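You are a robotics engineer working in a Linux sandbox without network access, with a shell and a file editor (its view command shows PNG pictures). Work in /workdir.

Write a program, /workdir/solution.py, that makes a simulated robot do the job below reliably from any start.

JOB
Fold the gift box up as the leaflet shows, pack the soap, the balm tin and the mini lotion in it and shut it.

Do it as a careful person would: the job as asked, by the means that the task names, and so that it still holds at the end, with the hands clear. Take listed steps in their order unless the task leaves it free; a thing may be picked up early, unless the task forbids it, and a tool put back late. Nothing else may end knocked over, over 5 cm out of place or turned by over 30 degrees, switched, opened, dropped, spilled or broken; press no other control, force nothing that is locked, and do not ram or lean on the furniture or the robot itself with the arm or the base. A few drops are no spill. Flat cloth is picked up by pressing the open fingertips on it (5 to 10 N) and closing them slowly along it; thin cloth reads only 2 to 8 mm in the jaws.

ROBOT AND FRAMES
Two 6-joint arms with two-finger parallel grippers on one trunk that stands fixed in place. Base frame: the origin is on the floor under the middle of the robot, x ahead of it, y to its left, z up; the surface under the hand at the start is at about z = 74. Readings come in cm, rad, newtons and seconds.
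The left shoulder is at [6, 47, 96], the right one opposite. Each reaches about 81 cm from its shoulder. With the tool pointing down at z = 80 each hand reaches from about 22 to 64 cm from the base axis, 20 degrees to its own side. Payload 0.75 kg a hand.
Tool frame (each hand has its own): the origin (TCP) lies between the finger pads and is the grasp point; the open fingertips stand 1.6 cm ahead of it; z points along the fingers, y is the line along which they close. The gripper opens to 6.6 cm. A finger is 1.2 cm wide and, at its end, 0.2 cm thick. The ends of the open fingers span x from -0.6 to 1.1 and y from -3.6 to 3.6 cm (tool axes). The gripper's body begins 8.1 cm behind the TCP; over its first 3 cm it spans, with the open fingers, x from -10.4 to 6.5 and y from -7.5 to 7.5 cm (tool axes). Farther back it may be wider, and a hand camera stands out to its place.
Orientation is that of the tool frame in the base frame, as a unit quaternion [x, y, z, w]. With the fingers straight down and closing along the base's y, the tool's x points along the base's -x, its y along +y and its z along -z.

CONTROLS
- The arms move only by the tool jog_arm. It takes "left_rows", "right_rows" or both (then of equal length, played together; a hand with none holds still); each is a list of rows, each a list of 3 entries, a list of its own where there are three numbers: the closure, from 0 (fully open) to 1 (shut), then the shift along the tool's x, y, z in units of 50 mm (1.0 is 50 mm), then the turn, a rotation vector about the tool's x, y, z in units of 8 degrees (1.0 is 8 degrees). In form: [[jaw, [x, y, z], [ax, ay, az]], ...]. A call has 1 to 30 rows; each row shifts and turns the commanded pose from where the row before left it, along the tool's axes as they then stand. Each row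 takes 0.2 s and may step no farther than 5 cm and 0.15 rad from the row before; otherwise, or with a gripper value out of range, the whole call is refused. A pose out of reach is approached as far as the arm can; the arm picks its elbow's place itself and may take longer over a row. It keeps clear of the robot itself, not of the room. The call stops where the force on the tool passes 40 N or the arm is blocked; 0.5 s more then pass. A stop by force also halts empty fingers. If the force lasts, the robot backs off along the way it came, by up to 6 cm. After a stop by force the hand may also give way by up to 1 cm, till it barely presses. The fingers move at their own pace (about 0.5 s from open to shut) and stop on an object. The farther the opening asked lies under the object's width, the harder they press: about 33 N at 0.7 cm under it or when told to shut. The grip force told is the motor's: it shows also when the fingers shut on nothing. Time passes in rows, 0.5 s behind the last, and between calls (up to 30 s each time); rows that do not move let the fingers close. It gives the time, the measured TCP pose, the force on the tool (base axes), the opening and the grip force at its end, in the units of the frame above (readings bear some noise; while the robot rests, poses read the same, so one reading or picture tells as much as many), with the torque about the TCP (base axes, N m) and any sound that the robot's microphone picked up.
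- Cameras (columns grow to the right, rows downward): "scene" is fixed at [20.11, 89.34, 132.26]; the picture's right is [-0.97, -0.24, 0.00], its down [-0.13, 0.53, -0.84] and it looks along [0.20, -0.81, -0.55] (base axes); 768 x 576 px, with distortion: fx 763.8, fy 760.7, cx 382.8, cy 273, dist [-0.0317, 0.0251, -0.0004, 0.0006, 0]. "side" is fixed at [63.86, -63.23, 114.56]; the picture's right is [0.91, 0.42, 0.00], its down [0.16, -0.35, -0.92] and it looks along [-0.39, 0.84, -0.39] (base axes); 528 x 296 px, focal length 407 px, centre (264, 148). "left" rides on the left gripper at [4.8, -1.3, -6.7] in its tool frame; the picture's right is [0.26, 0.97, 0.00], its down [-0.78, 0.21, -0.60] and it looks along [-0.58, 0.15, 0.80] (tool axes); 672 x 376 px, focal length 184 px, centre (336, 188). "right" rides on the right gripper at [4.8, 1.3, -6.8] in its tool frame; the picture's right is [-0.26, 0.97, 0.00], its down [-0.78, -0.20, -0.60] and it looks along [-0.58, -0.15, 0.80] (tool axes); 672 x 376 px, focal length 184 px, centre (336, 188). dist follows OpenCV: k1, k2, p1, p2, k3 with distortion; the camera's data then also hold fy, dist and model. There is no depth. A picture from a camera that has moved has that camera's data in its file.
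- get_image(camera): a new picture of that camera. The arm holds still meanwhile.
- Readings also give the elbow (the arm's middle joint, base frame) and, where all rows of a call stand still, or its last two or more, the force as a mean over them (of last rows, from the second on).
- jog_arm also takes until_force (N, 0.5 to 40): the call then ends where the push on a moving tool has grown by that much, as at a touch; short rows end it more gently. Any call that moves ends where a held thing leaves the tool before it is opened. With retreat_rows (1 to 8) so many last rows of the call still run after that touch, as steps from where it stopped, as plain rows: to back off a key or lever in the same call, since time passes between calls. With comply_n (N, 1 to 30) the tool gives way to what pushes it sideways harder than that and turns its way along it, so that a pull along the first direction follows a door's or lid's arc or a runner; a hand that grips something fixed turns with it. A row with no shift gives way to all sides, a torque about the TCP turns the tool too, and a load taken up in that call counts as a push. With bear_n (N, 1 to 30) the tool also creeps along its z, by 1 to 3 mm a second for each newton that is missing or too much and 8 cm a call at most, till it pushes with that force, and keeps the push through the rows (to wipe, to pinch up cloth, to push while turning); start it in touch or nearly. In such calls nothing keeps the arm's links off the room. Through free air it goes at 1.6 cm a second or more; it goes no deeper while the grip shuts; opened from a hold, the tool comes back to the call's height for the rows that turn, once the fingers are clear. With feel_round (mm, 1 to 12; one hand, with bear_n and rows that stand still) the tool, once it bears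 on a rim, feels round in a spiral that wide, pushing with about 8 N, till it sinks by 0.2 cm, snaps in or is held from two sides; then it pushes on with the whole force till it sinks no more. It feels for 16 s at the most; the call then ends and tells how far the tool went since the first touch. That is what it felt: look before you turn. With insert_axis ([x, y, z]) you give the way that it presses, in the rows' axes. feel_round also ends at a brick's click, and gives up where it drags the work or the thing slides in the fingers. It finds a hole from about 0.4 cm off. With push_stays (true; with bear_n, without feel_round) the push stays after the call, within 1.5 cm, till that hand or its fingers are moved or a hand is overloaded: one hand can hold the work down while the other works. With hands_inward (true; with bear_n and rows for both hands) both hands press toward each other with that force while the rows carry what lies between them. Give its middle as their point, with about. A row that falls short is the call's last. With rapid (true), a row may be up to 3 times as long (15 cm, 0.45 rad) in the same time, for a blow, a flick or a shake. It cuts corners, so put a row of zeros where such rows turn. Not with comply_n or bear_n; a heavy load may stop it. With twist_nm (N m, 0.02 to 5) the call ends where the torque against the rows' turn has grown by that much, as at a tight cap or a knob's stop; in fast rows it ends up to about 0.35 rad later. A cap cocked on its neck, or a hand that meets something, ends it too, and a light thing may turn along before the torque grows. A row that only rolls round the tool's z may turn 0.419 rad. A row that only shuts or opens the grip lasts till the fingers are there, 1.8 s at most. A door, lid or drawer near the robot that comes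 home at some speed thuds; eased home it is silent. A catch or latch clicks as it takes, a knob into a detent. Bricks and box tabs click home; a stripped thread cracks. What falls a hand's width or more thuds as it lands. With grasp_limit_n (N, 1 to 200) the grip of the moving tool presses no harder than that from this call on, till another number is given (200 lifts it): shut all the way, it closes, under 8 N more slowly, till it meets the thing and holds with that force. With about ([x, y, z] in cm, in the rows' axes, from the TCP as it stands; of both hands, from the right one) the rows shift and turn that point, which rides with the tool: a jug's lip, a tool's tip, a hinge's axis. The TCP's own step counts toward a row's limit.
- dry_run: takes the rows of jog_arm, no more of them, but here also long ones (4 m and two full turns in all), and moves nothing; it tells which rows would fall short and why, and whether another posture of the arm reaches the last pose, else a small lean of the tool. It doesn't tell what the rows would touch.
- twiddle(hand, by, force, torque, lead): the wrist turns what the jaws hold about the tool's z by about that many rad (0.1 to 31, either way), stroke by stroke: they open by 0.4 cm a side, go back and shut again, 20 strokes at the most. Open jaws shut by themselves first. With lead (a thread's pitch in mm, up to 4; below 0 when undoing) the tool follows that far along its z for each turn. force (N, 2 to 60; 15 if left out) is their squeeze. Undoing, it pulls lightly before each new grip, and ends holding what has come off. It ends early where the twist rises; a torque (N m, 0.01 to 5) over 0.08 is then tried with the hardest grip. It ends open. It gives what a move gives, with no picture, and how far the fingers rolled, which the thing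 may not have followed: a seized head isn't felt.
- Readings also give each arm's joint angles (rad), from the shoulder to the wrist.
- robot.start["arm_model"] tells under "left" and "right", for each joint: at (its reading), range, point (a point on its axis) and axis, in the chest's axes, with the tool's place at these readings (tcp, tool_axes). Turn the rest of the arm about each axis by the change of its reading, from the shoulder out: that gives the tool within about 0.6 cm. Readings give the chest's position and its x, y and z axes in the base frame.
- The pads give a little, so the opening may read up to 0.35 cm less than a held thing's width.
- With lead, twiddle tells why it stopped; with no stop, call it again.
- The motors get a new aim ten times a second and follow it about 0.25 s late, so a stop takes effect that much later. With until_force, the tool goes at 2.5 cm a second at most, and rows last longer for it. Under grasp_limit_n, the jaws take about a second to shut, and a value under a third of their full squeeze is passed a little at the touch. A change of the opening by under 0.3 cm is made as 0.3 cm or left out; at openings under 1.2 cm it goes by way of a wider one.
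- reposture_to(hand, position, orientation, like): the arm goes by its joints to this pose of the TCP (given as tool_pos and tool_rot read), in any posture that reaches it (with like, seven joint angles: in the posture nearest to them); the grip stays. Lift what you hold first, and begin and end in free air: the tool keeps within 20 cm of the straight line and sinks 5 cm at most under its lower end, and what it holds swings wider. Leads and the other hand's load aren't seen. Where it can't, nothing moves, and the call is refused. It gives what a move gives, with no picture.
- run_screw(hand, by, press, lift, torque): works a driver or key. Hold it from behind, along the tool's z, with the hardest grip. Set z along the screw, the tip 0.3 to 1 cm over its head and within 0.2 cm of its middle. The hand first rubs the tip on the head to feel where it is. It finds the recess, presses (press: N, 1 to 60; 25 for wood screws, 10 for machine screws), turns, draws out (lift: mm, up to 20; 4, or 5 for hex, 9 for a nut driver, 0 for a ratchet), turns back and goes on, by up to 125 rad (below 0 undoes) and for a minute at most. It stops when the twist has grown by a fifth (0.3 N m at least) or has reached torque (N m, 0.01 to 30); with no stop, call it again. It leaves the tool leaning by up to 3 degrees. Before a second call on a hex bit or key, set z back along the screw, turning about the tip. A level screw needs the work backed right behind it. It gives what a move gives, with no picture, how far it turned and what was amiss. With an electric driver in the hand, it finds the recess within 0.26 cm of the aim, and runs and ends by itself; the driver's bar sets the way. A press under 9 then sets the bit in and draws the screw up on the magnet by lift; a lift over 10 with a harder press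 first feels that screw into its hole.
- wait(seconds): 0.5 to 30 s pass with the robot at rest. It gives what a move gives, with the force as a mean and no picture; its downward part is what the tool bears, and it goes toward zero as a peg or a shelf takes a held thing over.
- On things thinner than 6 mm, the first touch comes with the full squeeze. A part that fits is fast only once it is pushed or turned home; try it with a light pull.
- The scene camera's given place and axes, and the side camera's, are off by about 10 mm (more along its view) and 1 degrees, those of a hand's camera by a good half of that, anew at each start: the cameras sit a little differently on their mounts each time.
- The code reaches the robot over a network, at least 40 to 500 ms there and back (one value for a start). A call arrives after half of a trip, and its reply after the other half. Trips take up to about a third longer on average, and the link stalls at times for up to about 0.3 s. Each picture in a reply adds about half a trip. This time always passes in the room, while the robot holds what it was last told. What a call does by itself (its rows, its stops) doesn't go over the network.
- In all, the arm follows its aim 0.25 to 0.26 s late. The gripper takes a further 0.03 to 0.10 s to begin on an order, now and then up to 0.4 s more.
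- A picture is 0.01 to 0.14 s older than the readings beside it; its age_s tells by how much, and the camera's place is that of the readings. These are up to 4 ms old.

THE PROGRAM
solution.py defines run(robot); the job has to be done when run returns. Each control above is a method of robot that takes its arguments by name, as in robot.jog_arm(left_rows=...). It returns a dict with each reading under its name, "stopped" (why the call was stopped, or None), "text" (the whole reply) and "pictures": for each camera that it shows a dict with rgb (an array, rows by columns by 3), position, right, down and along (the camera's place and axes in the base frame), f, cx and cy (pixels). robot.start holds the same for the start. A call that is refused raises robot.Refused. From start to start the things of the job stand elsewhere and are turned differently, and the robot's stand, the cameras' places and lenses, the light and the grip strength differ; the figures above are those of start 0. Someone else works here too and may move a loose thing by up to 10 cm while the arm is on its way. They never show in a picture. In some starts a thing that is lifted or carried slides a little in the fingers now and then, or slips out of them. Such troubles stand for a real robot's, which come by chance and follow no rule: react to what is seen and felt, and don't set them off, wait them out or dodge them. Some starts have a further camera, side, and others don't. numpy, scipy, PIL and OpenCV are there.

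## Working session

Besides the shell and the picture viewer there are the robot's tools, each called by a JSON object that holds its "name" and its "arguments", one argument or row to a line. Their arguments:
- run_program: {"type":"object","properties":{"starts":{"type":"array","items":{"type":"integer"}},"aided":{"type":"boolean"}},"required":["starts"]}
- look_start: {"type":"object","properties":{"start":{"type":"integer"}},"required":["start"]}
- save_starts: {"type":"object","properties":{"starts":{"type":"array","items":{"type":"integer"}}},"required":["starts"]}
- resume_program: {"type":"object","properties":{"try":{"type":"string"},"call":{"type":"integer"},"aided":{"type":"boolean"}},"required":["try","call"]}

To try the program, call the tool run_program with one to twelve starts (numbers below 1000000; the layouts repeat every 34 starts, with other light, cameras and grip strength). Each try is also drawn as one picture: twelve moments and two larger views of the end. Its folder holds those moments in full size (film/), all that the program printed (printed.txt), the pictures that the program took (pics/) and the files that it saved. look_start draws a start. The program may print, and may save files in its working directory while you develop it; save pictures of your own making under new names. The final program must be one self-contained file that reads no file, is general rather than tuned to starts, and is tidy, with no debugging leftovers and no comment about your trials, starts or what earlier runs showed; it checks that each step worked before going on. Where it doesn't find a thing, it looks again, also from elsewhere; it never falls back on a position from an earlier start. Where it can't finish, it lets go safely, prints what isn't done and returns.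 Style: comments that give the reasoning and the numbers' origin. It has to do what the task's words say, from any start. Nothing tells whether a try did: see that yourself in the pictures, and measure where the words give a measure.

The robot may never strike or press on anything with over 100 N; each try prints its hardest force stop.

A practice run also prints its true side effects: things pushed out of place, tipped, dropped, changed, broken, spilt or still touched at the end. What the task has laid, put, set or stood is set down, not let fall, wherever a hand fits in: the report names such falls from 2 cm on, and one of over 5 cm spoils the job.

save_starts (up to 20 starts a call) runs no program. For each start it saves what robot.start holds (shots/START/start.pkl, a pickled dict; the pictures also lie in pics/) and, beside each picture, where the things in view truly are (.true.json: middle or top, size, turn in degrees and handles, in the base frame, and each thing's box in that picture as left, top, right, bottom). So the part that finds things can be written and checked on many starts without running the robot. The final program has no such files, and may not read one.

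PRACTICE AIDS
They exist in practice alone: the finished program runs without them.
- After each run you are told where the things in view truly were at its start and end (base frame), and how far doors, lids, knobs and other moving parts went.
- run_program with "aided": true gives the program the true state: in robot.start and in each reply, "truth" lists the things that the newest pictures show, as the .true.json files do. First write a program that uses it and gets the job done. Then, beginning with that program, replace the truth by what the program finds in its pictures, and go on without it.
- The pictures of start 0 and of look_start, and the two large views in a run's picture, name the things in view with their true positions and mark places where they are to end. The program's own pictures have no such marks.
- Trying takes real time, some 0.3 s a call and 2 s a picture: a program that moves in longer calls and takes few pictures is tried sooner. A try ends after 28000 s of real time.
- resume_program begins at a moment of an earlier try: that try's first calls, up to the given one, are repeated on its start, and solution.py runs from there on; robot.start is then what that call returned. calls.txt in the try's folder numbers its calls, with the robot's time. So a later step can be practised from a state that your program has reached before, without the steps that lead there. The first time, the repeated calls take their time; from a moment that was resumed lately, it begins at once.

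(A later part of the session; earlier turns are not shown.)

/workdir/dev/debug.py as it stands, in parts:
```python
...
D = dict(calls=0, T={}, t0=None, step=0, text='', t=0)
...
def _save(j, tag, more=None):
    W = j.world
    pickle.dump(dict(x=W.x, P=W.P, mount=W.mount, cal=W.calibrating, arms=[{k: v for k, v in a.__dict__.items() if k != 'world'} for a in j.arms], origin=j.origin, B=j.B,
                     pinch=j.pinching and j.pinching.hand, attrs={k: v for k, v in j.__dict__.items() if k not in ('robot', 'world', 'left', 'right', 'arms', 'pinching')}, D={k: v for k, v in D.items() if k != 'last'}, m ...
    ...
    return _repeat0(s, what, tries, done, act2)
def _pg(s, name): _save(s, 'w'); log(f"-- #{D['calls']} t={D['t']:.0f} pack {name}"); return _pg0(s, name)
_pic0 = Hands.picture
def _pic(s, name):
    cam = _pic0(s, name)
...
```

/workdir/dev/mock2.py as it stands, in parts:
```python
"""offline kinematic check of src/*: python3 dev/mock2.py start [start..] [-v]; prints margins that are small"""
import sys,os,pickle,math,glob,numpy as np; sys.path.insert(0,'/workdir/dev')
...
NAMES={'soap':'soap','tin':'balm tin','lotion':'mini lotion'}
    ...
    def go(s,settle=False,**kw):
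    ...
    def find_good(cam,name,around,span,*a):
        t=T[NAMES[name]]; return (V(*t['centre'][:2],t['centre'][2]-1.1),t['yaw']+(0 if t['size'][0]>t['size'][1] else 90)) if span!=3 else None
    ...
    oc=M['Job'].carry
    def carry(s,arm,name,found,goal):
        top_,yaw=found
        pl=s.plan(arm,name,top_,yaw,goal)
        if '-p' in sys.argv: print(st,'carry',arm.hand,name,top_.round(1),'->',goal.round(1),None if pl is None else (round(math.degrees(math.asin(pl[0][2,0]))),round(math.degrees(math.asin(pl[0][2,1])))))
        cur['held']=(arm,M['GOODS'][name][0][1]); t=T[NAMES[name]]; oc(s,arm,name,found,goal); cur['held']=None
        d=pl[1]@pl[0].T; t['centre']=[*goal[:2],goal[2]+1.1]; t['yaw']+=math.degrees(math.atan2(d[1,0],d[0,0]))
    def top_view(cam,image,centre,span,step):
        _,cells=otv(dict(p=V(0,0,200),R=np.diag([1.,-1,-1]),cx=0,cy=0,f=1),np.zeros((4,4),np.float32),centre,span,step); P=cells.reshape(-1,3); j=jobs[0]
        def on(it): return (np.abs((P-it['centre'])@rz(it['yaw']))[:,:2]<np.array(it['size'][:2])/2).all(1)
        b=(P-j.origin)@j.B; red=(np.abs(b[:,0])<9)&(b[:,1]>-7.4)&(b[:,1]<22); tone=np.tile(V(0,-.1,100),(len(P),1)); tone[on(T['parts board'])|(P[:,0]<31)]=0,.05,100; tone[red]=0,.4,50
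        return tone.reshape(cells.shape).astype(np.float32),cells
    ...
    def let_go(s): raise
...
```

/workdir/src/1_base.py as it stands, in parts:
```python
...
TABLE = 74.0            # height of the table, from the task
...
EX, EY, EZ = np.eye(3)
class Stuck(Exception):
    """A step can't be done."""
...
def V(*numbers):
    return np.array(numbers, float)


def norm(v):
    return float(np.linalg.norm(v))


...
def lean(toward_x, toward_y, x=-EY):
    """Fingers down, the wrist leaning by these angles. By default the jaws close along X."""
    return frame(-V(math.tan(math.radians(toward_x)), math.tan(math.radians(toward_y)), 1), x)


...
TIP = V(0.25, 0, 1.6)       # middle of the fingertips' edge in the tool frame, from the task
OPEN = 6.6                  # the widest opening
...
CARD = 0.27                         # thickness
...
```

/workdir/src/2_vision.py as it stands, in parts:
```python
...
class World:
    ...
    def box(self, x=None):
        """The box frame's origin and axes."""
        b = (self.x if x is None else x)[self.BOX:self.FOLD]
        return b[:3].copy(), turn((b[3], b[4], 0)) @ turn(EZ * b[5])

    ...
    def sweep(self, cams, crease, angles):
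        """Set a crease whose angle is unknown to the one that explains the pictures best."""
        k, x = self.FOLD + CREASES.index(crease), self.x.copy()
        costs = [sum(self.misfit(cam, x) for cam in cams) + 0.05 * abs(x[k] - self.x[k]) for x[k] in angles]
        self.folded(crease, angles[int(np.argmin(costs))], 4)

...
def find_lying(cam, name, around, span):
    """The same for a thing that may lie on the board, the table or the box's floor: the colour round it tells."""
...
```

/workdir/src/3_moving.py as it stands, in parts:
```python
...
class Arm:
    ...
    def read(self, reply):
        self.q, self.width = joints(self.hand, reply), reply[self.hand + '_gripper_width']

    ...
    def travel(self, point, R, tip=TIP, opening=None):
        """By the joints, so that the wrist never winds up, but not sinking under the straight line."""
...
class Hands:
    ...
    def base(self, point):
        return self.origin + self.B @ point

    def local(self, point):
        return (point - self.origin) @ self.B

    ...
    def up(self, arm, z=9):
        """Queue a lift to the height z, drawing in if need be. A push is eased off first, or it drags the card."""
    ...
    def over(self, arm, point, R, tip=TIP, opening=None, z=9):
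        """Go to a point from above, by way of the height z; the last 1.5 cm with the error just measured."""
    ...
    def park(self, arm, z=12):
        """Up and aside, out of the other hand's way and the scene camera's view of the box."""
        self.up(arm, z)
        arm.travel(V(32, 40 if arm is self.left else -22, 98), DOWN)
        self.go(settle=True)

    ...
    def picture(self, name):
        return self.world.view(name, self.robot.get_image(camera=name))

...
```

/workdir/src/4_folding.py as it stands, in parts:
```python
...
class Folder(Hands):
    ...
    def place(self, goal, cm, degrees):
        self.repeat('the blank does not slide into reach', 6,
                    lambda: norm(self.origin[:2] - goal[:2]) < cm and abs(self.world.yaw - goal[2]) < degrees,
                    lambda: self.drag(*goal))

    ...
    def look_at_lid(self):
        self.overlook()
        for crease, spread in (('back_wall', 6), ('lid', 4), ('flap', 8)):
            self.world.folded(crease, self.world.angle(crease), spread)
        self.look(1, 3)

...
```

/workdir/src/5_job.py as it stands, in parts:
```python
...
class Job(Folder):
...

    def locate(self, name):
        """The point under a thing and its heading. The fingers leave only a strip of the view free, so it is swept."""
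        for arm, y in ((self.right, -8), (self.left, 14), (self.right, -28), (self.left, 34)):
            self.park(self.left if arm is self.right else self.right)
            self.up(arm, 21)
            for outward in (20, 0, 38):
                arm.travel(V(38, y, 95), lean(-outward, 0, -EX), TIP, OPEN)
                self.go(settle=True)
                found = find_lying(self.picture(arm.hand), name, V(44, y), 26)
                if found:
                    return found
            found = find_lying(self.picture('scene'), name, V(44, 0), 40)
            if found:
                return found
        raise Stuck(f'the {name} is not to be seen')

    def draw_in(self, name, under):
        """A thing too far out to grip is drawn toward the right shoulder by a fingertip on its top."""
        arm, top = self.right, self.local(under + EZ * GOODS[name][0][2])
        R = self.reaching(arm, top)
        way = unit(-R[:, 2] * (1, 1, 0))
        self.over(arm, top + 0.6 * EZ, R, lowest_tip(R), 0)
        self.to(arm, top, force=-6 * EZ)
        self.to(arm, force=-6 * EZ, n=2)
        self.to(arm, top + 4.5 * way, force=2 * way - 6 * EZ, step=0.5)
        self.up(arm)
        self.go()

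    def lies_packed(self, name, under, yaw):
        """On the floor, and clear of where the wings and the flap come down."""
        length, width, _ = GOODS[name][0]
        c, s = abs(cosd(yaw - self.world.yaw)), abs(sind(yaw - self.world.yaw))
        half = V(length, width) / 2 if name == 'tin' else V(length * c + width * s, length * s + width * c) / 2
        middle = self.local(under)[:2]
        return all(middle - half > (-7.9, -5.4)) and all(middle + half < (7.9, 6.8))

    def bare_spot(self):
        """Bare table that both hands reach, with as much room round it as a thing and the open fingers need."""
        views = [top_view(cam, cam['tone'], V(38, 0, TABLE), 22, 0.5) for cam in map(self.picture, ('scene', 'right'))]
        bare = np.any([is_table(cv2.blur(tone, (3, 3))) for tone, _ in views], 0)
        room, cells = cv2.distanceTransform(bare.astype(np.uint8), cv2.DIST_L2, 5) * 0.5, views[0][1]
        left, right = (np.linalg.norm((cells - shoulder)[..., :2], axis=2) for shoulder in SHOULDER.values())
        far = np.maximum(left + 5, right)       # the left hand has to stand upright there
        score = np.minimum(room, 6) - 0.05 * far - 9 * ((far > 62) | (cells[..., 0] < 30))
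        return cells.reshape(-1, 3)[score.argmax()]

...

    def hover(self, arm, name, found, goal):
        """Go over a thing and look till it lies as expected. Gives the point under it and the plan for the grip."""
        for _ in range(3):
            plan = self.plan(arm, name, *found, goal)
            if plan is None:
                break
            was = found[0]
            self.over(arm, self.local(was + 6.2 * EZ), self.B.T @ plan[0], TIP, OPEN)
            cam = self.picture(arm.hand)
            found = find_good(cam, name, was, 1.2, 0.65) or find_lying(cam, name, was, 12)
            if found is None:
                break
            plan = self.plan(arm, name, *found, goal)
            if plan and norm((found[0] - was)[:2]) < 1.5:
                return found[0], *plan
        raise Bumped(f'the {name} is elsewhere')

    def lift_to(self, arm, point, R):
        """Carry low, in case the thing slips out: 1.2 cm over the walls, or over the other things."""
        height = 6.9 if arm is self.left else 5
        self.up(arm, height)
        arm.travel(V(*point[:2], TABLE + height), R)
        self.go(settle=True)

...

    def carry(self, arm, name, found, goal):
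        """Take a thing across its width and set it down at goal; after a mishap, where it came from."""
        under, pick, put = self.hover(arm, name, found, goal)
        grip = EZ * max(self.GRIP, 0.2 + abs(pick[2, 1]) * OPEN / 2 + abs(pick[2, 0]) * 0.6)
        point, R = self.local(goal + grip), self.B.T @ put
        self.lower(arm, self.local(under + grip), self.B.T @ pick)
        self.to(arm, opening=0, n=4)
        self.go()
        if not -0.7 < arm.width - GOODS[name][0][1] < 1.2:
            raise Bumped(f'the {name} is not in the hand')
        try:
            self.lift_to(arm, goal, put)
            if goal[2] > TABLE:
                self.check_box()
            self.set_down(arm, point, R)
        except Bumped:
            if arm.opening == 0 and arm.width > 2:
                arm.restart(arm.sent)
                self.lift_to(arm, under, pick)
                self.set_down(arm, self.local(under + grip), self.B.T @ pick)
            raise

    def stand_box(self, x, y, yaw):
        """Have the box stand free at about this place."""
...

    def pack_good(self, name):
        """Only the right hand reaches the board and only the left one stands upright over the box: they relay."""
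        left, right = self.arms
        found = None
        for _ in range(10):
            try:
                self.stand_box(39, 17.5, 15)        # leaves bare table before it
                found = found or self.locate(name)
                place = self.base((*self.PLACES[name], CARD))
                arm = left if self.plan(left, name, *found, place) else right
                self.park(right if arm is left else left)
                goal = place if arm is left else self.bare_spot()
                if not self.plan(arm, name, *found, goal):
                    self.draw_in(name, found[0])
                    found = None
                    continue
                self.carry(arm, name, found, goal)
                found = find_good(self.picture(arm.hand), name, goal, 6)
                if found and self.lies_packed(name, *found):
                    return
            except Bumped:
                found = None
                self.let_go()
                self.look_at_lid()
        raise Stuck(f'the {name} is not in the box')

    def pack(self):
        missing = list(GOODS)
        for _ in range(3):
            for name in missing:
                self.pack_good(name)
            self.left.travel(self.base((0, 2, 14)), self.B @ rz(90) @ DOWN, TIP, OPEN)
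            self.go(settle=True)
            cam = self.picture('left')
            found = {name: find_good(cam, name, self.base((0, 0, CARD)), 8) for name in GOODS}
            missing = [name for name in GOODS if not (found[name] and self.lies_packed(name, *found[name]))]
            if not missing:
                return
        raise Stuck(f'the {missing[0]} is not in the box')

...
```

```bash
cd /workdir; dev/ls $(dev/L); dev/mk runs/052_start3/w395.pkl
```

```text
== #370 t=763 shut
#374 LOOK SLSLSL at 38.9,16.7,13.7 bw=36 l=3 f=59  | 0.1,-0.1,0.3 bw=39 f=59 iw=99? wt=80
-- #374 t=765 try: the lid is not shut
#377 lower_lid<act2 l 0.2,20.9,8.7 e 0.2,-0.1,0.0 F 1,1,2 | 0.1,-0.1,0.3 bw=39 f=59  
#380 lower_lid<act2 r -0.2,-6.5,4.9 e -0.2,0.1,-0.0 F -2,-1,22 w0.00 | 0.1,-0.1,0.3 bw=39? f=59  
#381 lower_lid<act2 l 0.3,3.0,8.0 e 0.3,0.1,-0.2 F -1,2,5 r -0.3,-6.3,5.0 e -0.3,0.2,0.1 F 1,2,22 w0.00 | 0.1,-0.1,0.3 bw=90 f=59 l=52  
#382 lower_lid<act2 r 0.2,-10.3,6.6 e 0.2,-0.3,-0.4 F 5,4,-2 w0.00 | 0.1,-0.1,0.3 bw=90 f=59 l=53  
#383 tuck_flap<act2 l 0.2,2.7,7.5 e 0.2,0.1,-0.3 F -1,2,4 r 0.2,-11.3,10.6 e 0.2,-0.3,-0.4 F 6,3,-2 w0.00 | 0.1,-0.1,0.3 bw=90 f=59 l=59  
#384 tuck_flap<act2 r -0.3,-7.0,11.1 e -0.3,0.1,0.1 F -5,-4,1 w0.00 | 0.1,-0.1,0.3 bw=90 f=59 l=60  
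#385 tuck_flap<act2 l -0.1,2.6,7.3 e -0.1,-0.0,-0.4 F -1,5,1 r -0.2,-4.3,8.5 e -0.2,0.1,0.0 F -4,-8,1 w0.00 | -0.0,0.2,0.3 bw=85 f=100 l=71  
#386 tuck_flap<act2 l 0.0,2.0,6.4 e 0.0,-0.0,0.1 F -3,7,5 r -0.7,-4.6,6.1 e -0.7,0.8,-0.2 F 7,2,-3 w0.00 | 0.1,0.1,0.3 bw=86 f=112 l=80  
#387 tuck_flap<act2 l -0.1,2.0,6.3 e -0.1,-0.1,-0.1 F -2,0,4 r 0.1,-3.6,9.0 e 0.1,-0.1,0.0 F -6,-5,1 w0.00 | 0.1,0.1,0.3 bw=86 f=93 l=81  
#388 tuck_flap<act2 r 0.3,-3.8,8.1 e 0.3,0.0,0.3 F 1,1,2 w0.00 | 0.1,0.1,0.3 bw=86 f=93 l=81  
#389 press_lid<act2 l 0.0,3.2,8.0 e 0.0,0.1,0.1 F 2,-2,-2 r 0.3,-4.4,5.5 e 0.3,-0.0,0.5 F 1,1,3 w0.00 | 0.1,0.1,0.3 bw=87 f=89 l=90  
#390 press_lid<act2 r 0.2,-4.6,4.9 e 0.2,-0.2,-0.2 F -1,-1,3 w0.00 | 0.1,0.1,0.3 bw=88 f=87 l=93  
#392 press_lid<act2 l -0.0,6.2,13.8 e -0.0,0.4,-0.2 F 0,1,-2 r 0.2,-4.2,11.7 e 0.3,-0.3,-0.3 F -1,-1,-2 w0.00 | 0.1,0.1,0.3 bw=88 f=86 l=94  
#396 LOOK SLSLSL at 39.0,16.8,13.9 bw=98 l=81 OFF bw+10 l-13 fbe-4 | -0.0,-0.0,0.1 bw=88 f=86 l=94 wt=80
== #396 t=817 clear
FINISHED t=824 -0.0,-0.0,0.1 bw=88 f=86 l=94 wt=80
```

{"name": "resume_program", "arguments": {
  "try": "052_start3",
  "call": 395,
  "aided": true
}}

```text
start 3: the program ran to its end; ended at 871 s after 23 calls; force stops 0; side effects: none; picture: runs/057_start3/film.png
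truly, at the start (base frame, cm): gift box middle [48.3, 24.7, 74.1], turned -3.0 degrees; soap middle [43.9, -4.1, 75.9], turned 8.0 degrees; gift box inside top [48.3, 24.9, 74.3], turned -3.0 degrees; balm tin middle [45.3, -12.8, 75.8], turned -8.0 degrees; mini lotion middle [44.6, -21.7, 75.9], turned 87.0 degrees; parts board middle [44.3, -12.9, 74.4], turned 2.0 degrees; gift box left side middle [37.2, 25.2, 74.1], turned to 0.0 degrees (shut 90.0, open 0.0); gift box left back ear middle [37.7, 34.5, 74.1], turned to 0.0 degrees (shut 90.0, open 0.0); gift box left front ear middle [36.8, 15.7, 74.1], turned to -0.0 degrees (shut 90.0, open 0.0); gift box inner wall middle [47.6, 10.0, 74.1], turned to 0.0 degrees (shut 90.0, open 0.0); gift box back wall middle [48.7, 34.0, 74.1], turned to -0.0 degrees (shut 90.0, open 0.0); gift box front wall middle [47.8, 15.4, 74.1], turned to -0.0 degrees (shut 90.0, open 0.0); gift box wall top middle [47.7, 12.7, 74.1], turned to -0.0 degrees (shut 90.0, open 0.0); gift box left lid wing middle [39.1, 43.6, 74.1], turned to 0.0 degrees (shut 90.0, open 0.0); gift box right side middle [59.3, 24.2, 74.1], turned to 0.0 degrees (shut 90.0, open 0.0); gift box lid middle [49.1, 42.8, 74.1], turned to -0.0 degrees (shut 90.0, open 0.0)
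truly, at the end (base frame, cm): gift box inside top [39.3, 17.5, 74.3], turned 15.0 degrees; gift box back wall middle [37.6, 24.1, 76.6], turned to 87.4 degrees (shut 90.0, open 0.0); parts board middle [44.3, -12.9, 74.4], turned 2.0 degrees; gift box lid middle [39.2, 18.0, 78.9], turned to 93.2 degrees (shut 90.0, open 0.0); gift box left lid wing middle [31.3, 15.7, 77.1], turned to 88.0 degrees (shut 90.0, open 0.0); gift box right lid wing middle [47.3, 19.9, 77.1], turned to 87.7 degrees (shut 90.0, open 0.0); gift box left side middle [31.0, 15.1, 76.6], turned to 89.3 degrees (shut 90.0, open 0.0); gift box right side middle [47.8, 19.5, 76.6], turned to 89.3 degrees (shut 90.0, open 0.0); gift box wall top middle [41.1, 11.0, 79.0], turned to 89.3 degrees (shut 90.0, open 0.0); gift box lid flap middle [40.9, 11.8, 76.9], turned to 86.5 degrees (shut 90.0, open 0.0); gift box inner wall middle [41.0, 11.3, 76.6], turned to 89.8 degrees (shut 90.0, open 0.0); gift box front wall middle [41.2, 10.6, 76.6], turned to 89.4 degrees (shut 90.0, open 0.0)
truly, parts that move: gift box left side turns from 90 (shut) to 0 (open) degrees: 0 at the start, 0 to 89.3 on the way, 89.3 at the end; gift box left back ear turns from 90 (shut) to 0 (open) degrees: 0 at the start, 0 to 0 on the way, 0 at the end; gift box left front ear turns from 90 (shut) to 0 (open) degrees: -0 at the start, -0 to -0 on the way, -0 at the end; gift box inner wall turns from 90 (shut) to 0 (open) degrees: 0 at the start, 0 to 89.8 on the way, 89.8 at the end; gift box back wall turns from 90 (shut) to 0 (open) degrees: -0 at the start, -0 to 87.4 on the way, 87.4 at the end; gift box front wall turns from 90 (shut) to 0 (open) degrees: -0 at the start, -0 to 89.4 on the way, 89.4 at the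 end; gift box wall top turns from 90 (shut) to 0 (open) degrees: -0 at the start, -0 to 89.4 on the way, 89.3 at the end; gift box left lid wing turns from 90 (shut) to 0 (open) degrees: 0 at the start, 0 to 88.1 on the way, 88 at the end
finished
```

```bash
cd /workdir; dev/ls $(dev/L); dev/mk runs/052_start29/w327.pkl
```

```text
== #395 t=821 shut
#399 LOOK SLSLSL at 39.1,16.7,14.2 bw=85 l=79 OFF wt-9 iw+10 f+14 | 0.1,0.0,0.8 bw=86 f=90 iw=90 l=77 wt=89
-- #399 t=823 try: the lid is not shut
#404 tuck_flap<act2 l 0.1,2.2,6.6 e 0.1,0.0,0.0 F -2,3,5 r -0.0,-10.9,10.8 e -0.0,0.1,-0.2 F -4,-2,1 w0.00 | 0.1,0.0,0.8 bw=86 f=90 iw=90 l=77 wt=89  
#405 tuck_flap<act2 r 0.1,-6.5,7.0 e 0.1,0.1,0.6 F -4,-4,2 w0.00 | 0.1,0.0,0.8 bw=86 f=90 iw=90 l=77 wt=89  
#406 tuck_flap<act2 l 0.1,2.1,6.6 e 0.1,-0.1,0.0 F -2,7,7 r 0.4,-5.6,6.6 e 0.4,-0.1,0.3 F 2,-4,-0 w0.00 | 0.1,0.0,0.8 bw=86 f=92 iw=90 l=77 wt=89  
#407 tuck_flap<act2 l 0.0,1.8,6.4 e 0.0,-0.2,0.1 F -3,8,6 r -0.5,-4.8,6.3 e -0.5,0.6,-0.0 F 5,-2,-2 w0.00 | 0.1,0.0,0.8 bw=86 f=114 iw=90 l=81 wt=89  
#408 tuck_flap<act2 l -0.0,1.9,6.3 e -0.0,-0.2,-0.0 F -1,-0,3 r -0.0,-3.5,8.9 e -0.0,0.0,-0.1 F -6,-5,1 w0.00 | 0.1,0.0,0.8 bw=86 f=92 iw=90 l=81 wt=89  
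#409 tuck_flap<act2 r 0.2,-3.6,7.9 e 0.2,0.2,0.1 F 1,1,2 w0.00 | 0.1,0.0,0.8 bw=86 f=92 iw=90 l=81 wt=89  
#410 press_lid<act2 l -0.1,2.8,8.1 e -0.1,-0.2,0.3 F 3,-2,-2 r 0.0,-4.1,5.2 e 0.0,0.2,0.1 F 1,1,3 w0.00 | 0.1,0.0,0.8 bw=87 f=88 iw=90 l=92 wt=89  
#412 press_lid<act2 l -0.2,5.8,14.2 e -0.2,0.1,0.2 F -1,0,-3 r 0.1,-3.8,11.5 e 0.1,0.1,-0.5 F -1,-1,-2 w0.00 | 0.1,0.0,0.8 bw=87 f=86 iw=90 l=93 wt=89  
#416 LOOK SLSLSL at 39.2,16.5,14.5 bw=99 l=79 OFF wt-9 iw+10 bw+12 l-14 f+5 | -0.0,0.2,0.5 bw=87 f=86 iw=90 l=93 wt=89
== #416 t=864 clear
FINISHED t=871 -0.0,0.2,0.5 bw=87 f=86 iw=90 l=93 wt=89
```

{"name": "resume_program", "arguments": {
  "try": "052_start29",
  "call": 327,
  "aided": true
}}

```text
start 29: the program ran to its end; ended at 1082 s after 202 calls; force stops 0; side effects: none; picture: runs/058_start29/film.png
truly, at the start (base frame, cm): gift box middle [42.0, 16.3, 74.1], turned -28.0 degrees; soap middle [45.0, -11.5, 75.9], turned 117.0 degrees; gift box inside top [42.1, 16.4, 74.3], turned -28.0 degrees; balm tin middle [52.8, -7.4, 75.8], turned 101.0 degrees; mini lotion middle [61.4, -5.3, 75.9], turned -164.0 degrees; gift box left side middle [32.3, 21.5, 74.1], turned to 0.0 degrees (shut 90.0, open 0.0); gift box left back ear middle [36.7, 29.6, 74.1], turned to 0.0 degrees (shut 90.0, open 0.0); gift box left front ear middle [27.8, 13.1, 74.1], turned to -0.0 degrees (shut 90.0, open 0.0); gift box back wall middle [46.4, 24.5, 74.1], turned to -0.0 degrees (shut 90.0, open 0.0); gift box front wall middle [37.6, 8.0, 74.1], turned to -0.0 degrees (shut 90.0, open 0.0); gift box wall top middle [36.3, 5.6, 74.1], turned to -0.0 degrees (shut 90.0, open 0.0); gift box inner wall middle [35.0, 3.3, 74.1], turned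 to 0.0 degrees (shut 90.0, open 0.0); gift box right side middle [51.8, 11.0, 74.1], turned to 0.0 degrees (shut 90.0, open 0.0); gift box left lid wing middle [41.9, 37.2, 74.1], turned to 0.0 degrees (shut 90.0, open 0.0); gift box lid middle [50.6, 32.2, 74.1], turned to -0.0 degrees (shut 90.0, open 0.0); gift box right back ear middle [56.1, 19.2, 74.1], turned to 0.0 degrees (shut 90.0, open 0.0)
truly, at the end (base frame, cm): gift box middle [39.3, 17.3, 74.1], turned 14.0 degrees; soap middle [36.5, 15.4, 75.4], turned -165.0 degrees; gift box inside top [39.3, 17.5, 74.3], turned 14.0 degrees; balm tin middle [44.4, 17.6, 75.3], turned -116.0 degrees; mini lotion middle [61.4, -5.3, 75.9], turned -164.0 degrees; gift box lid flap middle [34.5, 36.6, 87.6], turned to 58.9 degrees (shut 90.0, open 0.0); parts board middle [53.2, -8.4, 74.4], turned 111.0 degrees; gift box lid middle [35.6, 32.3, 81.5], turned to -0.0 degrees (shut 90.0, open 0.0); gift box right lid wing middle [43.9, 33.3, 83.1], turned to 87.2 degrees (shut 90.0, open 0.0); gift box left lid wing middle [27.8, 29.3, 83.1], turned to 85.9 degrees (shut 90.0, open 0.0); gift box back wall middle [37.2, 25.8, 75.7], turned to 41.0 degrees (shut 90.0, open 0.0); gift box right back ear middle [43.5, 25.3, 76.6], turned to 87.3 degrees (shut 90.0, open 0.0); gift box left back ear middle [31.8, 22.5, 76.6], turned to 85.7 degrees (shut 90.0, open 0.0); gift box wall top middle [40.9, 10.9, 79.0], turned to 78.9 degrees (shut 90.0, open 0.0); gift box right side middle [47.8, 19.4, 76.6], turned to 88.6 degrees (shut 90.0, open 0.0); gift box left side middle [30.9, 15.2, 76.6], turned to 88.7 degrees (shut 90.0, open 0.0)
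truly, parts that move: gift box left side turns from 90 (shut) to 0 (open) degrees: 0 at the start, 0 to 88.7 on the way, 88.7 at the end; gift box left back ear turns from 90 (shut) to 0 (open) degrees: 0 at the start, 0 to 85.7 on the way, 85.7 at the end; gift box left front ear turns from 90 (shut) to 0 (open) degrees: -0 at the start, -0 to 89.6 on the way, 89.6 at the end; gift box back wall turns from 90 (shut) to 0 (open) degrees: -0 at the start, -0 to 41.2 on the way, 41 at the end; gift box front wall turns from 90 (shut) to 0 (open) degrees: -0 at the start, -0 to 89.5 on the way, 89.5 at the end; gift box wall top turns from 90 (shut) to 0 (open) degrees: -0 at the start, -0 to 78.9 on the way, 78.9 at the end; gift box inner wall turns from 90 (shut) to 0 (open) degrees: 0 at the start, 0 to 100.1 on the way, 100 at the end; gift box right side turns from 90 (shut) to 0 (open) degrees: 0 at the start, 0 to 88.7 on the way, 88.6 at the end
stopped at pack the lotion is not in the box
```

```bash
cd /workdir; W=150 dev/ls $(dev/L) | head -90
```

```text
== #327 t=735 pack
-- #327 t=735 pack soap
#329 locate<pack_good r -8.0,-24.3,20.8 e -0.1,-0.2,-0.2 F -3,-3,-0 | -0.2,-0.2,-0.8 bw=41 f=59  
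#330 FIND soap right span 26 z 74.8 none | 36.3,15.1,75.4 yaw -166.0 T0
#330 FIND soap right span 26 z 74.0 none | 36.3,15.1,75.4 yaw -166.0 T0
#331 locate<pack_good r -7.7,-24.1,21.1 e 0.1,-0.1,0.1 F -5,-4,-2 | -0.2,-0.2,-0.8 bw=41 f=59  
#332 FIND soap right span 26 z 74.8 36.2,14.9,74.8 yaw 12 | 36.3,15.1,75.4 yaw -166.0 T0
#336 FIND soap left span 1.2 z 74.3 36.3,15.2,74.3 yaw 14 | 36.3,15.1,75.4 yaw -166.0 T0
#339 carry<pack_good l -3.6,-1.1,0.9 e -0.0,0.1,-0.1 F -1,4,5 w4.71 | -0.2,-0.3,0.2 bw=41 f=59?  
#340 lift_to<carry l -3.7,-1.3,6.5 e -0.5,0.1,-0.4 F -2,3,-0 w4.71 | -0.2,-0.3,0.2 bw=41 f=59?  
#345 set_down<carry l -3.3,-1.2,0.9 e -0.1,0.2,-0.1 F -1,2,4 w4.71 | -0.2,-0.1,0.1 bw=41 f=59?  
#346 set_down<carry l -3.2,-1.3,10.0 e -0.0,0.1,0.0 F -1,0,-2 w5.61 | -0.2,-0.1,0.1 bw=41 f=59?  
#347 FIND soap left span 6 z 74.3 36.5,15.1,74.3 yaw 16 | 36.5,15.1,75.4 yaw -165.0 T0
-- #347 t=762 pack tin
#349 locate<pack_good r -8.0,-24.2,20.8 e -0.1,-0.3,-0.1 F -3,-3,-1 | -0.2,-0.1,0.1 bw=41 f=59  
#350 FIND tin right span 26 z 74.8 43.5,17.1,74.8 yaw -8 | 43.7,17.4,75.3 yaw -159.0 T0
#354 FIND tin left span 1.2 z 74.3 43.8,17.4,74.3 yaw -8 | 43.7,17.4,75.3 yaw -159.0 T0
#357 carry<pack_good l 3.9,-1.0,0.8 e -0.4,-0.1,-0.2 F -1,1,5 w4.71 | 0.1,-0.0,-0.9 bw=41 f=59?  
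#358 lift_to<carry l 4.1,-1.5,6.4 e -0.3,-0.1,-0.4 F -2,3,0 w4.71 | 0.1,-0.0,-0.9 bw=41 f=59?  
#363 set_down<carry l 4.5,-1.1,0.7 e 0.1,0.3,-0.2 F -1,3,5 w4.71 | -0.1,-0.2,-0.4 bw=41 f=59?  
#364 set_down<carry l 4.4,-1.2,9.8 e -0.0,0.2,-0.2 F -0,0,-2 w5.61 | -0.1,-0.2,-0.4 bw=41 f=59?  
#365 FIND tin left span 6 z 74.3 44.8,17.4,74.3 yaw -8 | 44.7,17.4,75.3 yaw -116.0 T0
-- #365 t=786 pack lotion
#367 locate<pack_good r -8.3,-24.3,20.6 e -0.4,-0.2,-0.4 F -4,-3,-0 | -0.1,-0.2,-0.4 bw=41 f=59  
#368 FIND lotion right span 26 z 74.8 61.2,-5.4,74.8 yaw 284 | 61.7,-5.5,75.9 yaw -164.0 T0
#374 FIND lotion right span 1.2 z 74.8 61.8,-5.0,74.8 yaw 286 | 61.7,-5.5,75.9 yaw -164.0 T0
#375 let_go<pack_good l -2.1,24.1,23.8 e -0.1,-0.1,0.0 F -1,0,-0 | -0.1,-0.2,-0.4 bw=41 f=59  
#376 let_go<pack_good l -2.1,24.0,23.8 e -0.0,-0.1,0.1 F -2,1,-0 | -0.1,-0.2,-0.4 bw=41 f=59  
#377 let_go<pack_good r 15.4,-27.5,6.9 e 0.1,0.2,0.0 F 3,0,-1 | -0.1,-0.2,-0.4 bw=41 f=59  
#378 let_go<pack_good r 13.7,-29.1,12.7 e 0.4,0.6,0.7 F 8,3,-2 | -0.1,-0.2,-0.4 bw=41 f=59  
#381 LOOK SLSLSL at 39.6,17.3,14.0 bw=43 f=59  | -0.0,-0.2,0.0 bw=41 f=59 iw=100? wt=79
#383 locate<pack_good r -7.7,-24.1,21.5 e 0.0,-0.0,0.5 F 6,3,1 | -0.0,-0.2,0.0 bw=41 f=59  
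#384 FIND lotion right span 26 z 74.8 61.1,-5.4,74.8 yaw 284 | 61.7,-5.5,75.9 yaw -164.0 T0
#390 FIND lotion right span 1.2 z 74.8 61.8,-5.0,74.8 yaw 286 | 61.7,-5.5,75.9 yaw -164.0 T0
#391 let_go<pack_good l -1.9,24.0,23.9 e 0.1,-0.1,-0.3 F -2,1,0 | -0.0,-0.2,0.0 bw=41 f=59  
#392 let_go<pack_good l -1.9,24.0,23.9 e 0.1,-0.1,-0.3 F -1,1,-0 | -0.0,-0.2,0.0 bw=41 f=59  
#393 let_go<pack_good r 15.5,-27.2,7.1 e 0.2,0.0,0.1 F 1,1,-1 | -0.0,-0.2,0.0 bw=41 f=59  
#394 let_go<pack_good r 13.9,-29.1,12.5 e 0.4,0.2,0.5 F 5,1,-3 | -0.0,-0.2,0.0 bw=41 f=59  
#397 LOOK SLSLSL at 39.7,17.3,14.0 bw=42 f=58  | -0.1,-0.2,0.0 bw=41 f=59 iw=100? wt=79
#399 locate<pack_good r -7.6,-24.2,21.6 e 0.1,-0.1,0.6 F 4,4,1 | -0.1,-0.2,0.0 bw=41 f=59  
#400 FIND lotion right span 26 z 74.8 61.2,-5.4,74.8 yaw 284 | 61.7,-5.5,75.9 yaw -164.0 T0
#406 FIND lotion right span 1.2 z 74.8 61.8,-5.0,74.8 yaw 286 | 61.7,-5.5,75.9 yaw -164.0 T0
#407 let_go<pack_good l -2.0,24.1,23.7 e 0.0,0.0,-0.5 F -1,1,-0 | -0.1,-0.2,0.0 bw=41 f=59  
#408 let_go<pack_good l -1.9,24.1,23.7 e 0.1,0.0,-0.5 F -1,1,-1 | -0.1,-0.2,0.0 bw=41 f=59  
#409 let_go<pack_good r 15.4,-27.2,7.2 e 0.2,0.1,0.3 F -5,-2,-0 | -0.1,-0.2,0.0 bw=41 f=59  
#410 let_go<pack_good r 13.7,-29.0,12.3 e 0.4,0.3,0.3 F 2,1,-2 | -0.1,-0.2,0.0 bw=41 f=59  
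#413 LOOK SLSLSL at 39.7,17.3,14.0 bw=42 f=59  | -0.1,-0.2,0.0 bw=41 f=59 iw=100? wt=79
#415 locate<pack_good r -7.5,-24.2,21.8 e 0.2,-0.1,0.8 F 4,4,1 | -0.1,-0.2,0.0 bw=41 f=59  
#416 FIND lotion right span 26 z 74.8 61.1,-5.4,74.8 yaw 284 | 61.7,-5.5,75.9 yaw -164.0 T0
#422 FIND lotion right span 1.2 z 74.8 61.8,-5.0,74.8 yaw 286 | 61.7,-5.5,75.9 yaw -164.0 T0
#423 let_go<pack_good l -2.0,24.0,23.8 e 0.0,-0.0,-0.2 F -1,1,-1 | -0.1,-0.2,0.0 bw=41 f=59  
#424 let_go<pack_good l -2.0,24.0,23.8 e 0.0,-0.0,-0.2 F -2,2,-0 | -0.1,-0.2,0.0 bw=41 f=59  
#425 let_go<pack_good r 15.3,-27.4,6.8 e 0.0,-0.0,-0.0 F -1,-0,-1 | -0.1,-0.2,0.0 bw=41 f=59  
#426 let_go<pack_good r 13.7,-29.1,12.3 e 0.3,0.3,0.3 F 8,2,-2 | -0.1,-0.2,0.0 bw=41 f=59  
#429 LOOK SLSLSL at 39.7,17.3,14.0 bw=42 f=59  | -0.1,-0.2,0.0 bw=41 f=59 iw=100? wt=79
#431 locate<pack_good r -7.6,-24.3,21.6 e 0.1,-0.2,0.6 F 4,4,0 | -0.1,-0.2,0.0 bw=41 f=59  
#432 FIND lotion right span 26 z 74.8 61.1,-5.4,74.8 yaw 284 | 61.7,-5.5,75.9 yaw -164.0 T0
#438 FIND lotion right span 1.2 z 74.8 61.8,-5.0,74.8 yaw 286 | 61.7,-5.5,75.9 yaw -164.0 T0
#439 let_go<pack_good l -2.0,24.0,24.0 e -0.1,-0.1,-0.1 F -1,0,0 | -0.1,-0.2,0.0 bw=41 f=59  
#440 let_go<pack_good l -2.0,24.0,24.0 e -0.1,-0.1,-0.1 F -1,0,-0 | -0.1,-0.2,0.0 bw=41 f=59  
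#441 let_go<pack_good r 15.2,-27.2,6.7 e 0.3,0.1,0.4 F -1,-1,-1 | -0.1,-0.2,0.0 bw=41 f=59  
#442 let_go<pack_good r 13.8,-29.0,12.7 e 0.7,0.3,0.7 F 6,2,-1 | -0.1,-0.2,0.0 bw=41 f=59  
#445 LOOK SLSLSL at 39.7,17.3,14.0 bw=42 f=58  | -0.1,-0.2,0.0 bw=41 f=59 iw=100? wt=79
#447 locate<pack_good r -7.5,-24.3,21.7 e 0.2,-0.2,0.7 F 4,4,-0 | -0.1,-0.2,0.0 bw=41 f=59  
#448 FIND lotion right span 26 z 74.8 61.1,-5.4,74.8 yaw 284 | 61.7,-5.5,75.9 yaw -164.0 T0
#454 FIND lotion right span 1.2 z 74.8 61.8,-5.0,74.8 yaw 286 | 61.7,-5.5,75.9 yaw -164.0 T0
#455 let_go<pack_good l -2.1,24.0,23.8 e -0.1,-0.1,-0.3 F -2,0,-0 | -0.1,-0.2,0.0 bw=41 f=59  
#456 let_go<pack_good l -2.1,24.0,23.8 e -0.1,-0.1,-0.3 F -2,0,-0 | -0.1,-0.2,0.0 bw=41 f=59  
#457 let_go<pack_good r 15.6,-27.4,7.0 e 0.2,-0.1,0.2 F -6,-2,-1 | -0.1,-0.2,0.0 bw=41 f=59  
#458 let_go<pack_good r 13.8,-29.1,12.1 e 0.4,0.3,0.1 F 1,-0,-3 | -0.1,-0.2,0.0 bw=41 f=59  
#461 LOOK SLSLSL at 39.7,17.3,14.0 bw=42 f=59  | -0.1,-0.2,0.0 bw=41 f=59 iw=100? wt=79
#463 locate<pack_good r -7.5,-24.1,21.8 e 0.2,-0.0,0.8 F 4,4,-0 | -0.1,-0.2,0.0 bw=41 f=59  
#464 FIND lotion right span 26 z 74.8 61.1,-5.4,74.8 yaw 284 | 61.7,-5.5,75.9 yaw -164.0 T0
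#470 FIND lotion right span 1.2 z 74.8 61.9,-5.0,74.8 yaw 286 | 61.7,-5.5,75.9 yaw -164.0 T0
#471 let_go<pack_good l -2.0,24.0,24.0 e 0.0,0.0,-0.1 F -1,-0,-1 | -0.1,-0.2,0.0 bw=41 f=59  
#472 let_go<pack_good l -2.0,24.0,24.0 e 0.0,0.0,-0.1 F -1,1,0 | -0.1,-0.2,0.0 bw=41 f=59  
#473 let_go<pack_good r 15.4,-27.4,7.1 e 0.1,0.2,0.4 F -7,-3,1 | -0.1,-0.2,0.0 bw=41 f=59  
#474 let_go<pack_good r 13.7,-28.9,12.6 e 0.2,0.8,0.6 F 8,3,-2 | -0.1,-0.2,0.0 bw=41 f=59  
#477 LOOK SLSLSL at 39.6,17.3,14.0 bw=42 f=59  | -0.1,-0.2,0.0 bw=41 f=59 iw=100? wt=79
#479 locate<pack_good r -7.4,-24.2,21.6 e 0.2,-0.1,0.6 F 4,4,0 | -0.1,-0.2,0.0 bw=41 f=59  
#480 FIND lotion right span 26 z 74.8 61.1,-5.4,74.8 yaw 284 | 61.7,-5.5,75.9 yaw -164.0 T0
#486 FIND lotion right span 1.2 z 74.8 61.8,-5.0,74.8 yaw 286 | 61.7,-5.5,75.9 yaw -164.0 T0
#487 let_go<pack_good l -2.0,24.1,23.9 e 0.1,-0.0,-0.2 F -2,1,1 | -0.1,-0.2,0.0 bw=41 f=59  
#488 let_go<pack_good l -2.0,24.1,23.9 e 0.1,-0.0,-0.3 F -2,2,1 | -0.1,-0.2,0.0 bw=41 f=59  
#489 let_go<pack_good r 15.4,-27.2,7.1 e 0.2,0.0,0.2 F -4,-1,-0 | -0.1,-0.2,0.0 bw=41 f=59  
#490 let_go<pack_good r 13.9,-28.9,12.7 e 0.6,0.4,0.7 F 6,2,-1 | -0.1,-0.2,0.0 bw=41 f=59  
#493 LOOK SLSLSL at 39.7,17.3,14.0 bw=42 f=58  | -0.1,-0.2,0.0 bw=41 f=59 iw=100? wt=79
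#495 locate<pack_good r -7.6,-24.4,21.4 e 0.1,-0.3,0.4 F 4,3,0 | -0.1,-0.2,0.0 bw=41 f=59  
#496 FIND lotion right span 26 z 74.8 61.1,-5.4,74.8 yaw 284 | 61.7,-5.5,75.9 yaw -164.0 T0
#502 FIND lotion right span 1.2 z 74.8 61.8,-5.0,74.8 yaw 286 | 61.7,-5.5,75.9 yaw -164.0 T0
```

```bash
cd /workdir; python3 - <<'E'
p='src/5_job.py'; s=open(p).read()
a=s.index("    def hover("); b=s.index("    def lift_to(")
s=s[:a]+'''    def hover(self, arm, name, under, R):
        """Go over a thing and look at it from close by."""
        self.over(arm, self.local(under + 6.2 * EZ), self.B.T @ R, TIP, OPEN)
        return self.spot(arm, name, under)

    def spot(self, arm, name, under):
        cam = self.picture(arm.hand)
        return find_good(cam, name, under, 1.2, 0.65) or find_lying(cam, name, under, 12)

'''+s[b:]
s=s.replace('''    def carry(self, arm, name, found, goal):
        """Take a thing across its width and set it down at goal; after a mishap, where it came from."""
        under, pick, put = self.hover(arm, name, found, goal)
''','''    def carry(self, arm, name, under, goal, pick, put):
        """Take a thing across its width and set it down at goal; after a mishap, where it came from."""
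''')
a=s.index("    def pack_good("); b=s.index("    def pack(self):")
s=s[:a]+'''    def advance(self, name, found):
        """Bring a thing one stage on. Gives where it is then seen, and whether it was set down in the box.

        Only the right hand reaches the board and only the left one stands upright over the box, so they relay.
        """
        left, right = self.arms
        goal = self.base((*self.PLACES[name], CARD))
        arm = left if self.plan(left, name, *found, goal) else right
        self.park(right if arm is left else left)
        if arm is right:
            goal = self.bare_spot()
        for _ in range(3):
            was, plan = found[0], self.plan(arm, name, *found, goal)
            if not plan:
                if arm is right:
                    self.draw_in(name, was)
                return self.spot(arm, name, was), False
            found = self.hover(arm, name, was, plan[0])
            if not found:
                break
            plan = self.plan(arm, name, *found, goal)
            if plan and norm((found[0] - was)[:2]) < 1.5:
                self.carry(arm, name, found[0], goal, *plan)
                return self.spot(arm, name, goal), arm is left
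        return found, False

    def pack_good(self, name):
        found = None
        for _ in range(12):
            try:
                self.stand_box(39, 17.5, 15)        # leaves bare table before it
                found, boxed = self.advance(name, found or self.locate(name))
                if boxed and found and self.lies_packed(name, *found):
                    return
            except Bumped:
                found = None
                self.let_go()
                self.look_at_lid()
        raise Stuck(f'the {name} is not in the box')

'''+s[b:]
s=s.replace('''        views = [top_view(cam, cam['tone'], V(38, 0, TABLE), 22, 0.5) for cam in map(self.picture, ('scene', 'right'))]
''','''        cams = [self.picture('scene'), *self.sweep(self.right, -2, (0, 20))]
        views = [top_view(cam, cam['tone'], V(38, 0, TABLE), 22, 0.5) for cam in cams]
''')
a=s.index("    def locate("); b=s.index("    def draw_in(")
s=s[:a]+'''    def sweep(self, arm, y, leans):
        """Pictures of the table round y. The fingers leave only a strip of the view free, so the hand pans outward."""
        self.up(arm, 21)
        for outward in leans:
            arm.travel(V(38, y, 95), lean(-outward, 0, -EX), TIP, OPEN)
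            self.go(settle=True)
            yield self.picture(arm.hand)

    def locate(self, name):
        """The point under a thing and its heading, looked for from place to place."""
        for arm, y in ((self.right, -8), (self.left, 14), (self.right, -28), (self.left, 34)):
            self.park(self.left if arm is self.right else self.right)
            for cam in self.sweep(arm, y, (20, 0, 38)):
                if found := find_lying(cam, name, V(44, y), 26):
                    return found
            if found := find_lying(self.picture('scene'), name, V(44, 0), 40):
                return found
        raise Stuck(f'the {name} is not to be seen')

'''+s[b:]
open(p,'w').write(s)
p='dev/debug.py'; s=open(p).read()
s=s.replace("def _pg(s, name): _save(s, 'w');","def _pg(s, name):\n    if D.get('skip') and name != D['skip']: return\n    D['skip'] = name; _save(s, 'w'); D['skip'] = None;")
open(p,'w').write(s)
p='dev/mock2.py'; s=open(p).read()
s=s.replace("""    def carry(s,arm,name,found,goal):
        top_,yaw=found
        pl=s.plan(arm,name,top_,yaw,goal)
""","""    od=M['Job'].draw_in
    def draw_in(s,name,under):
        print(st,'DRAW',name,under.round(1)); od(s,name,under); t=T[NAMES[name]]; t['centre']=V(*t['centre'])+4*M['unit']((M['SHOULDER']['right']-under)*(1,1,0))
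    M['Job'].draw_in=draw_in
    def carry(s,arm,name,top_,goal,*pl):
""").replace("oc(s,arm,name,found,goal)","oc(s,arm,name,top_,goal,*pl)")
open(p,'w').write(s)
E
python3 --version; python3 dev/mock2.py 29 -p --pack| tail -8; echo "D['skip']='lotion'
_l=pickle.loads
def _ld(b):
    S=_l(b); S['D']['skip']='lotion'; return S
pickle.loads=_ld" > dev/x_lotion.py; dev/mk runs/052_start29/w327.pkl dev/x_lotion.py stop=shut
```

```text
Python 3.13.15
29 carry right soap [ 45.  -11.5  74.8] -> [36.5  2.5 74. ] (0, 0)
29 carry left soap [36.5  2.5 74. ] -> [36.3 15.3 74.3] (0, 0)
29 carry right tin [52.8 -7.4 74.7] -> [36.5  2.5 74. ] (-8, 0)
29 carry left tin [36.5  2.5 74. ] -> [43.6 17.3 74.3] (0, 0)
29 carry right lotion [61.4 -5.3 74.8] -> [36.5  2.5 74. ] (-39, -12)
29 carry left lotion [36.5  2.5 74. ] -> [38.5 21.2 74.3] (0, 0)
```

{"name": "resume_program", "arguments": {
  "try": "052_start29",
  "call": 327,
  "aided": true
}}

```text
start 29: the program ran to its end; ended at 928 s after 82 calls; force stops 0; side effects: none; picture: runs/059_start29/film.png
truly, at the start (base frame, cm): gift box middle [42.0, 16.3, 74.1], turned -28.0 degrees; soap middle [45.0, -11.5, 75.9], turned 117.0 degrees; gift box inside top [42.1, 16.4, 74.3], turned -28.0 degrees; balm tin middle [52.8, -7.4, 75.8], turned 101.0 degrees; mini lotion middle [61.4, -5.3, 75.9], turned -164.0 degrees; gift box left side middle [32.3, 21.5, 74.1], turned to 0.0 degrees (shut 90.0, open 0.0); gift box left back ear middle [36.7, 29.6, 74.1], turned to 0.0 degrees (shut 90.0, open 0.0); gift box left front ear middle [27.8, 13.1, 74.1], turned to -0.0 degrees (shut 90.0, open 0.0); gift box back wall middle [46.4, 24.5, 74.1], turned to -0.0 degrees (shut 90.0, open 0.0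); gift box front wall middle [37.6, 8.0, 74.1], turned to -0.0 degrees (shut 90.0, open 0.0); gift box wall top middle [36.3, 5.6, 74.1], turned to -0.0 degrees (shut 90.0, open 0.0); gift box inner wall middle [35.0, 3.3, 74.1], turned to 0.0 degrees (shut 90.0, open 0.0); gift box right side middle [51.8, 11.0, 74.1], turned to 0.0 degrees (shut 90.0, open 0.0); gift box left lid wing middle [41.9, 37.2, 74.1], turned to 0.0 degrees (shut 90.0, open 0.0); gift box lid middle [50.6, 32.2, 74.1], turned to -0.0 degrees (shut 90.0, open 0.0); gift box right back ear middle [56.1, 19.2, 74.1], turned to 0.0 degrees (shut 90.0, open 0.0)
truly, at the end (base frame, cm): gift box middle [39.0, 17.3, 74.1], turned 14.0 degrees; soap middle [36.0, 15.3, 75.4], turned -166.0 degrees; gift box inside top [39.0, 17.4, 74.3], turned 14.0 degrees; balm tin middle [43.4, 17.6, 75.3], turned -160.0 degrees; mini lotion middle [65.7, -4.0, 75.4], turned -159.0 degrees; gift box lid flap middle [34.1, 36.4, 87.7], turned to 58.9 degrees (shut 90.0, open 0.0); gift box right lid wing middle [43.5, 33.2, 83.1], turned to 87.3 degrees (shut 90.0, open 0.0); gift box lid middle [35.2, 32.1, 81.5], turned to 0.1 degrees (shut 90.0, open 0.0); gift box left lid wing middle [27.4, 29.1, 83.1], turned to 85.9 degrees (shut 90.0, open 0.0); gift box back wall middle [36.9, 25.7, 75.7], turned to 41.2 degrees (shut 90.0, open 0.0); gift box right back ear middle [43.2, 25.2, 76.6], turned to 87.3 degrees (shut 90.0, open 0.0); gift box left back ear middle [31.5, 22.3, 76.6], turned to 85.7 degrees (shut 90.0, open 0.0); gift box right side middle [47.5, 19.4, 76.6], turned to 88.7 degrees (shut 90.0, open 0.0); gift box left side middle [30.6, 15.1, 76.6], turned to 88.7 degrees (shut 90.0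, open 0.0); gift box wall top middle [40.7, 10.9, 79.0], turned to 78.9 degrees (shut 90.0, open 0.0); gift box inner wall middle [40.6, 11.2, 76.7], turned to 100.1 degrees (shut 90.0, open 0.0)
truly, parts that move: gift box left side turns from 90 (shut) to 0 (open) degrees: 0 at the start, 0 to 88.7 on the way, 88.7 at the end; gift box left back ear turns from 90 (shut) to 0 (open) degrees: 0 at the start, 0 to 85.7 on the way, 85.7 at the end; gift box left front ear turns from 90 (shut) to 0 (open) degrees: -0 at the start, -0 to -0 on the way, -0 at the end; gift box back wall turns from 90 (shut) to 0 (open) degrees: -0 at the start, -0 to 41.2 on the way, 41.2 at the end; gift box front wall turns from 90 (shut) to 0 (open) degrees: -0 at the start, -0 to 89.5 on the way, 89.5 at the end; gift box wall top turns from 90 (shut) to 0 (open) degrees: -0 at the start, -0 to 78.9 on the way, 78.9 at the end; gift box inner wall turns from 90 (shut) to 0 (open) degrees: 0 at the start, 0 to 100.1 on the way, 100.1 at the end; gift box right side turns from 90 (shut) to 0 (open) degrees: 0 at the start, 0 to 88.7 on the way, 88.7 at the end
stopped at pack the lotion is not to be seen
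```

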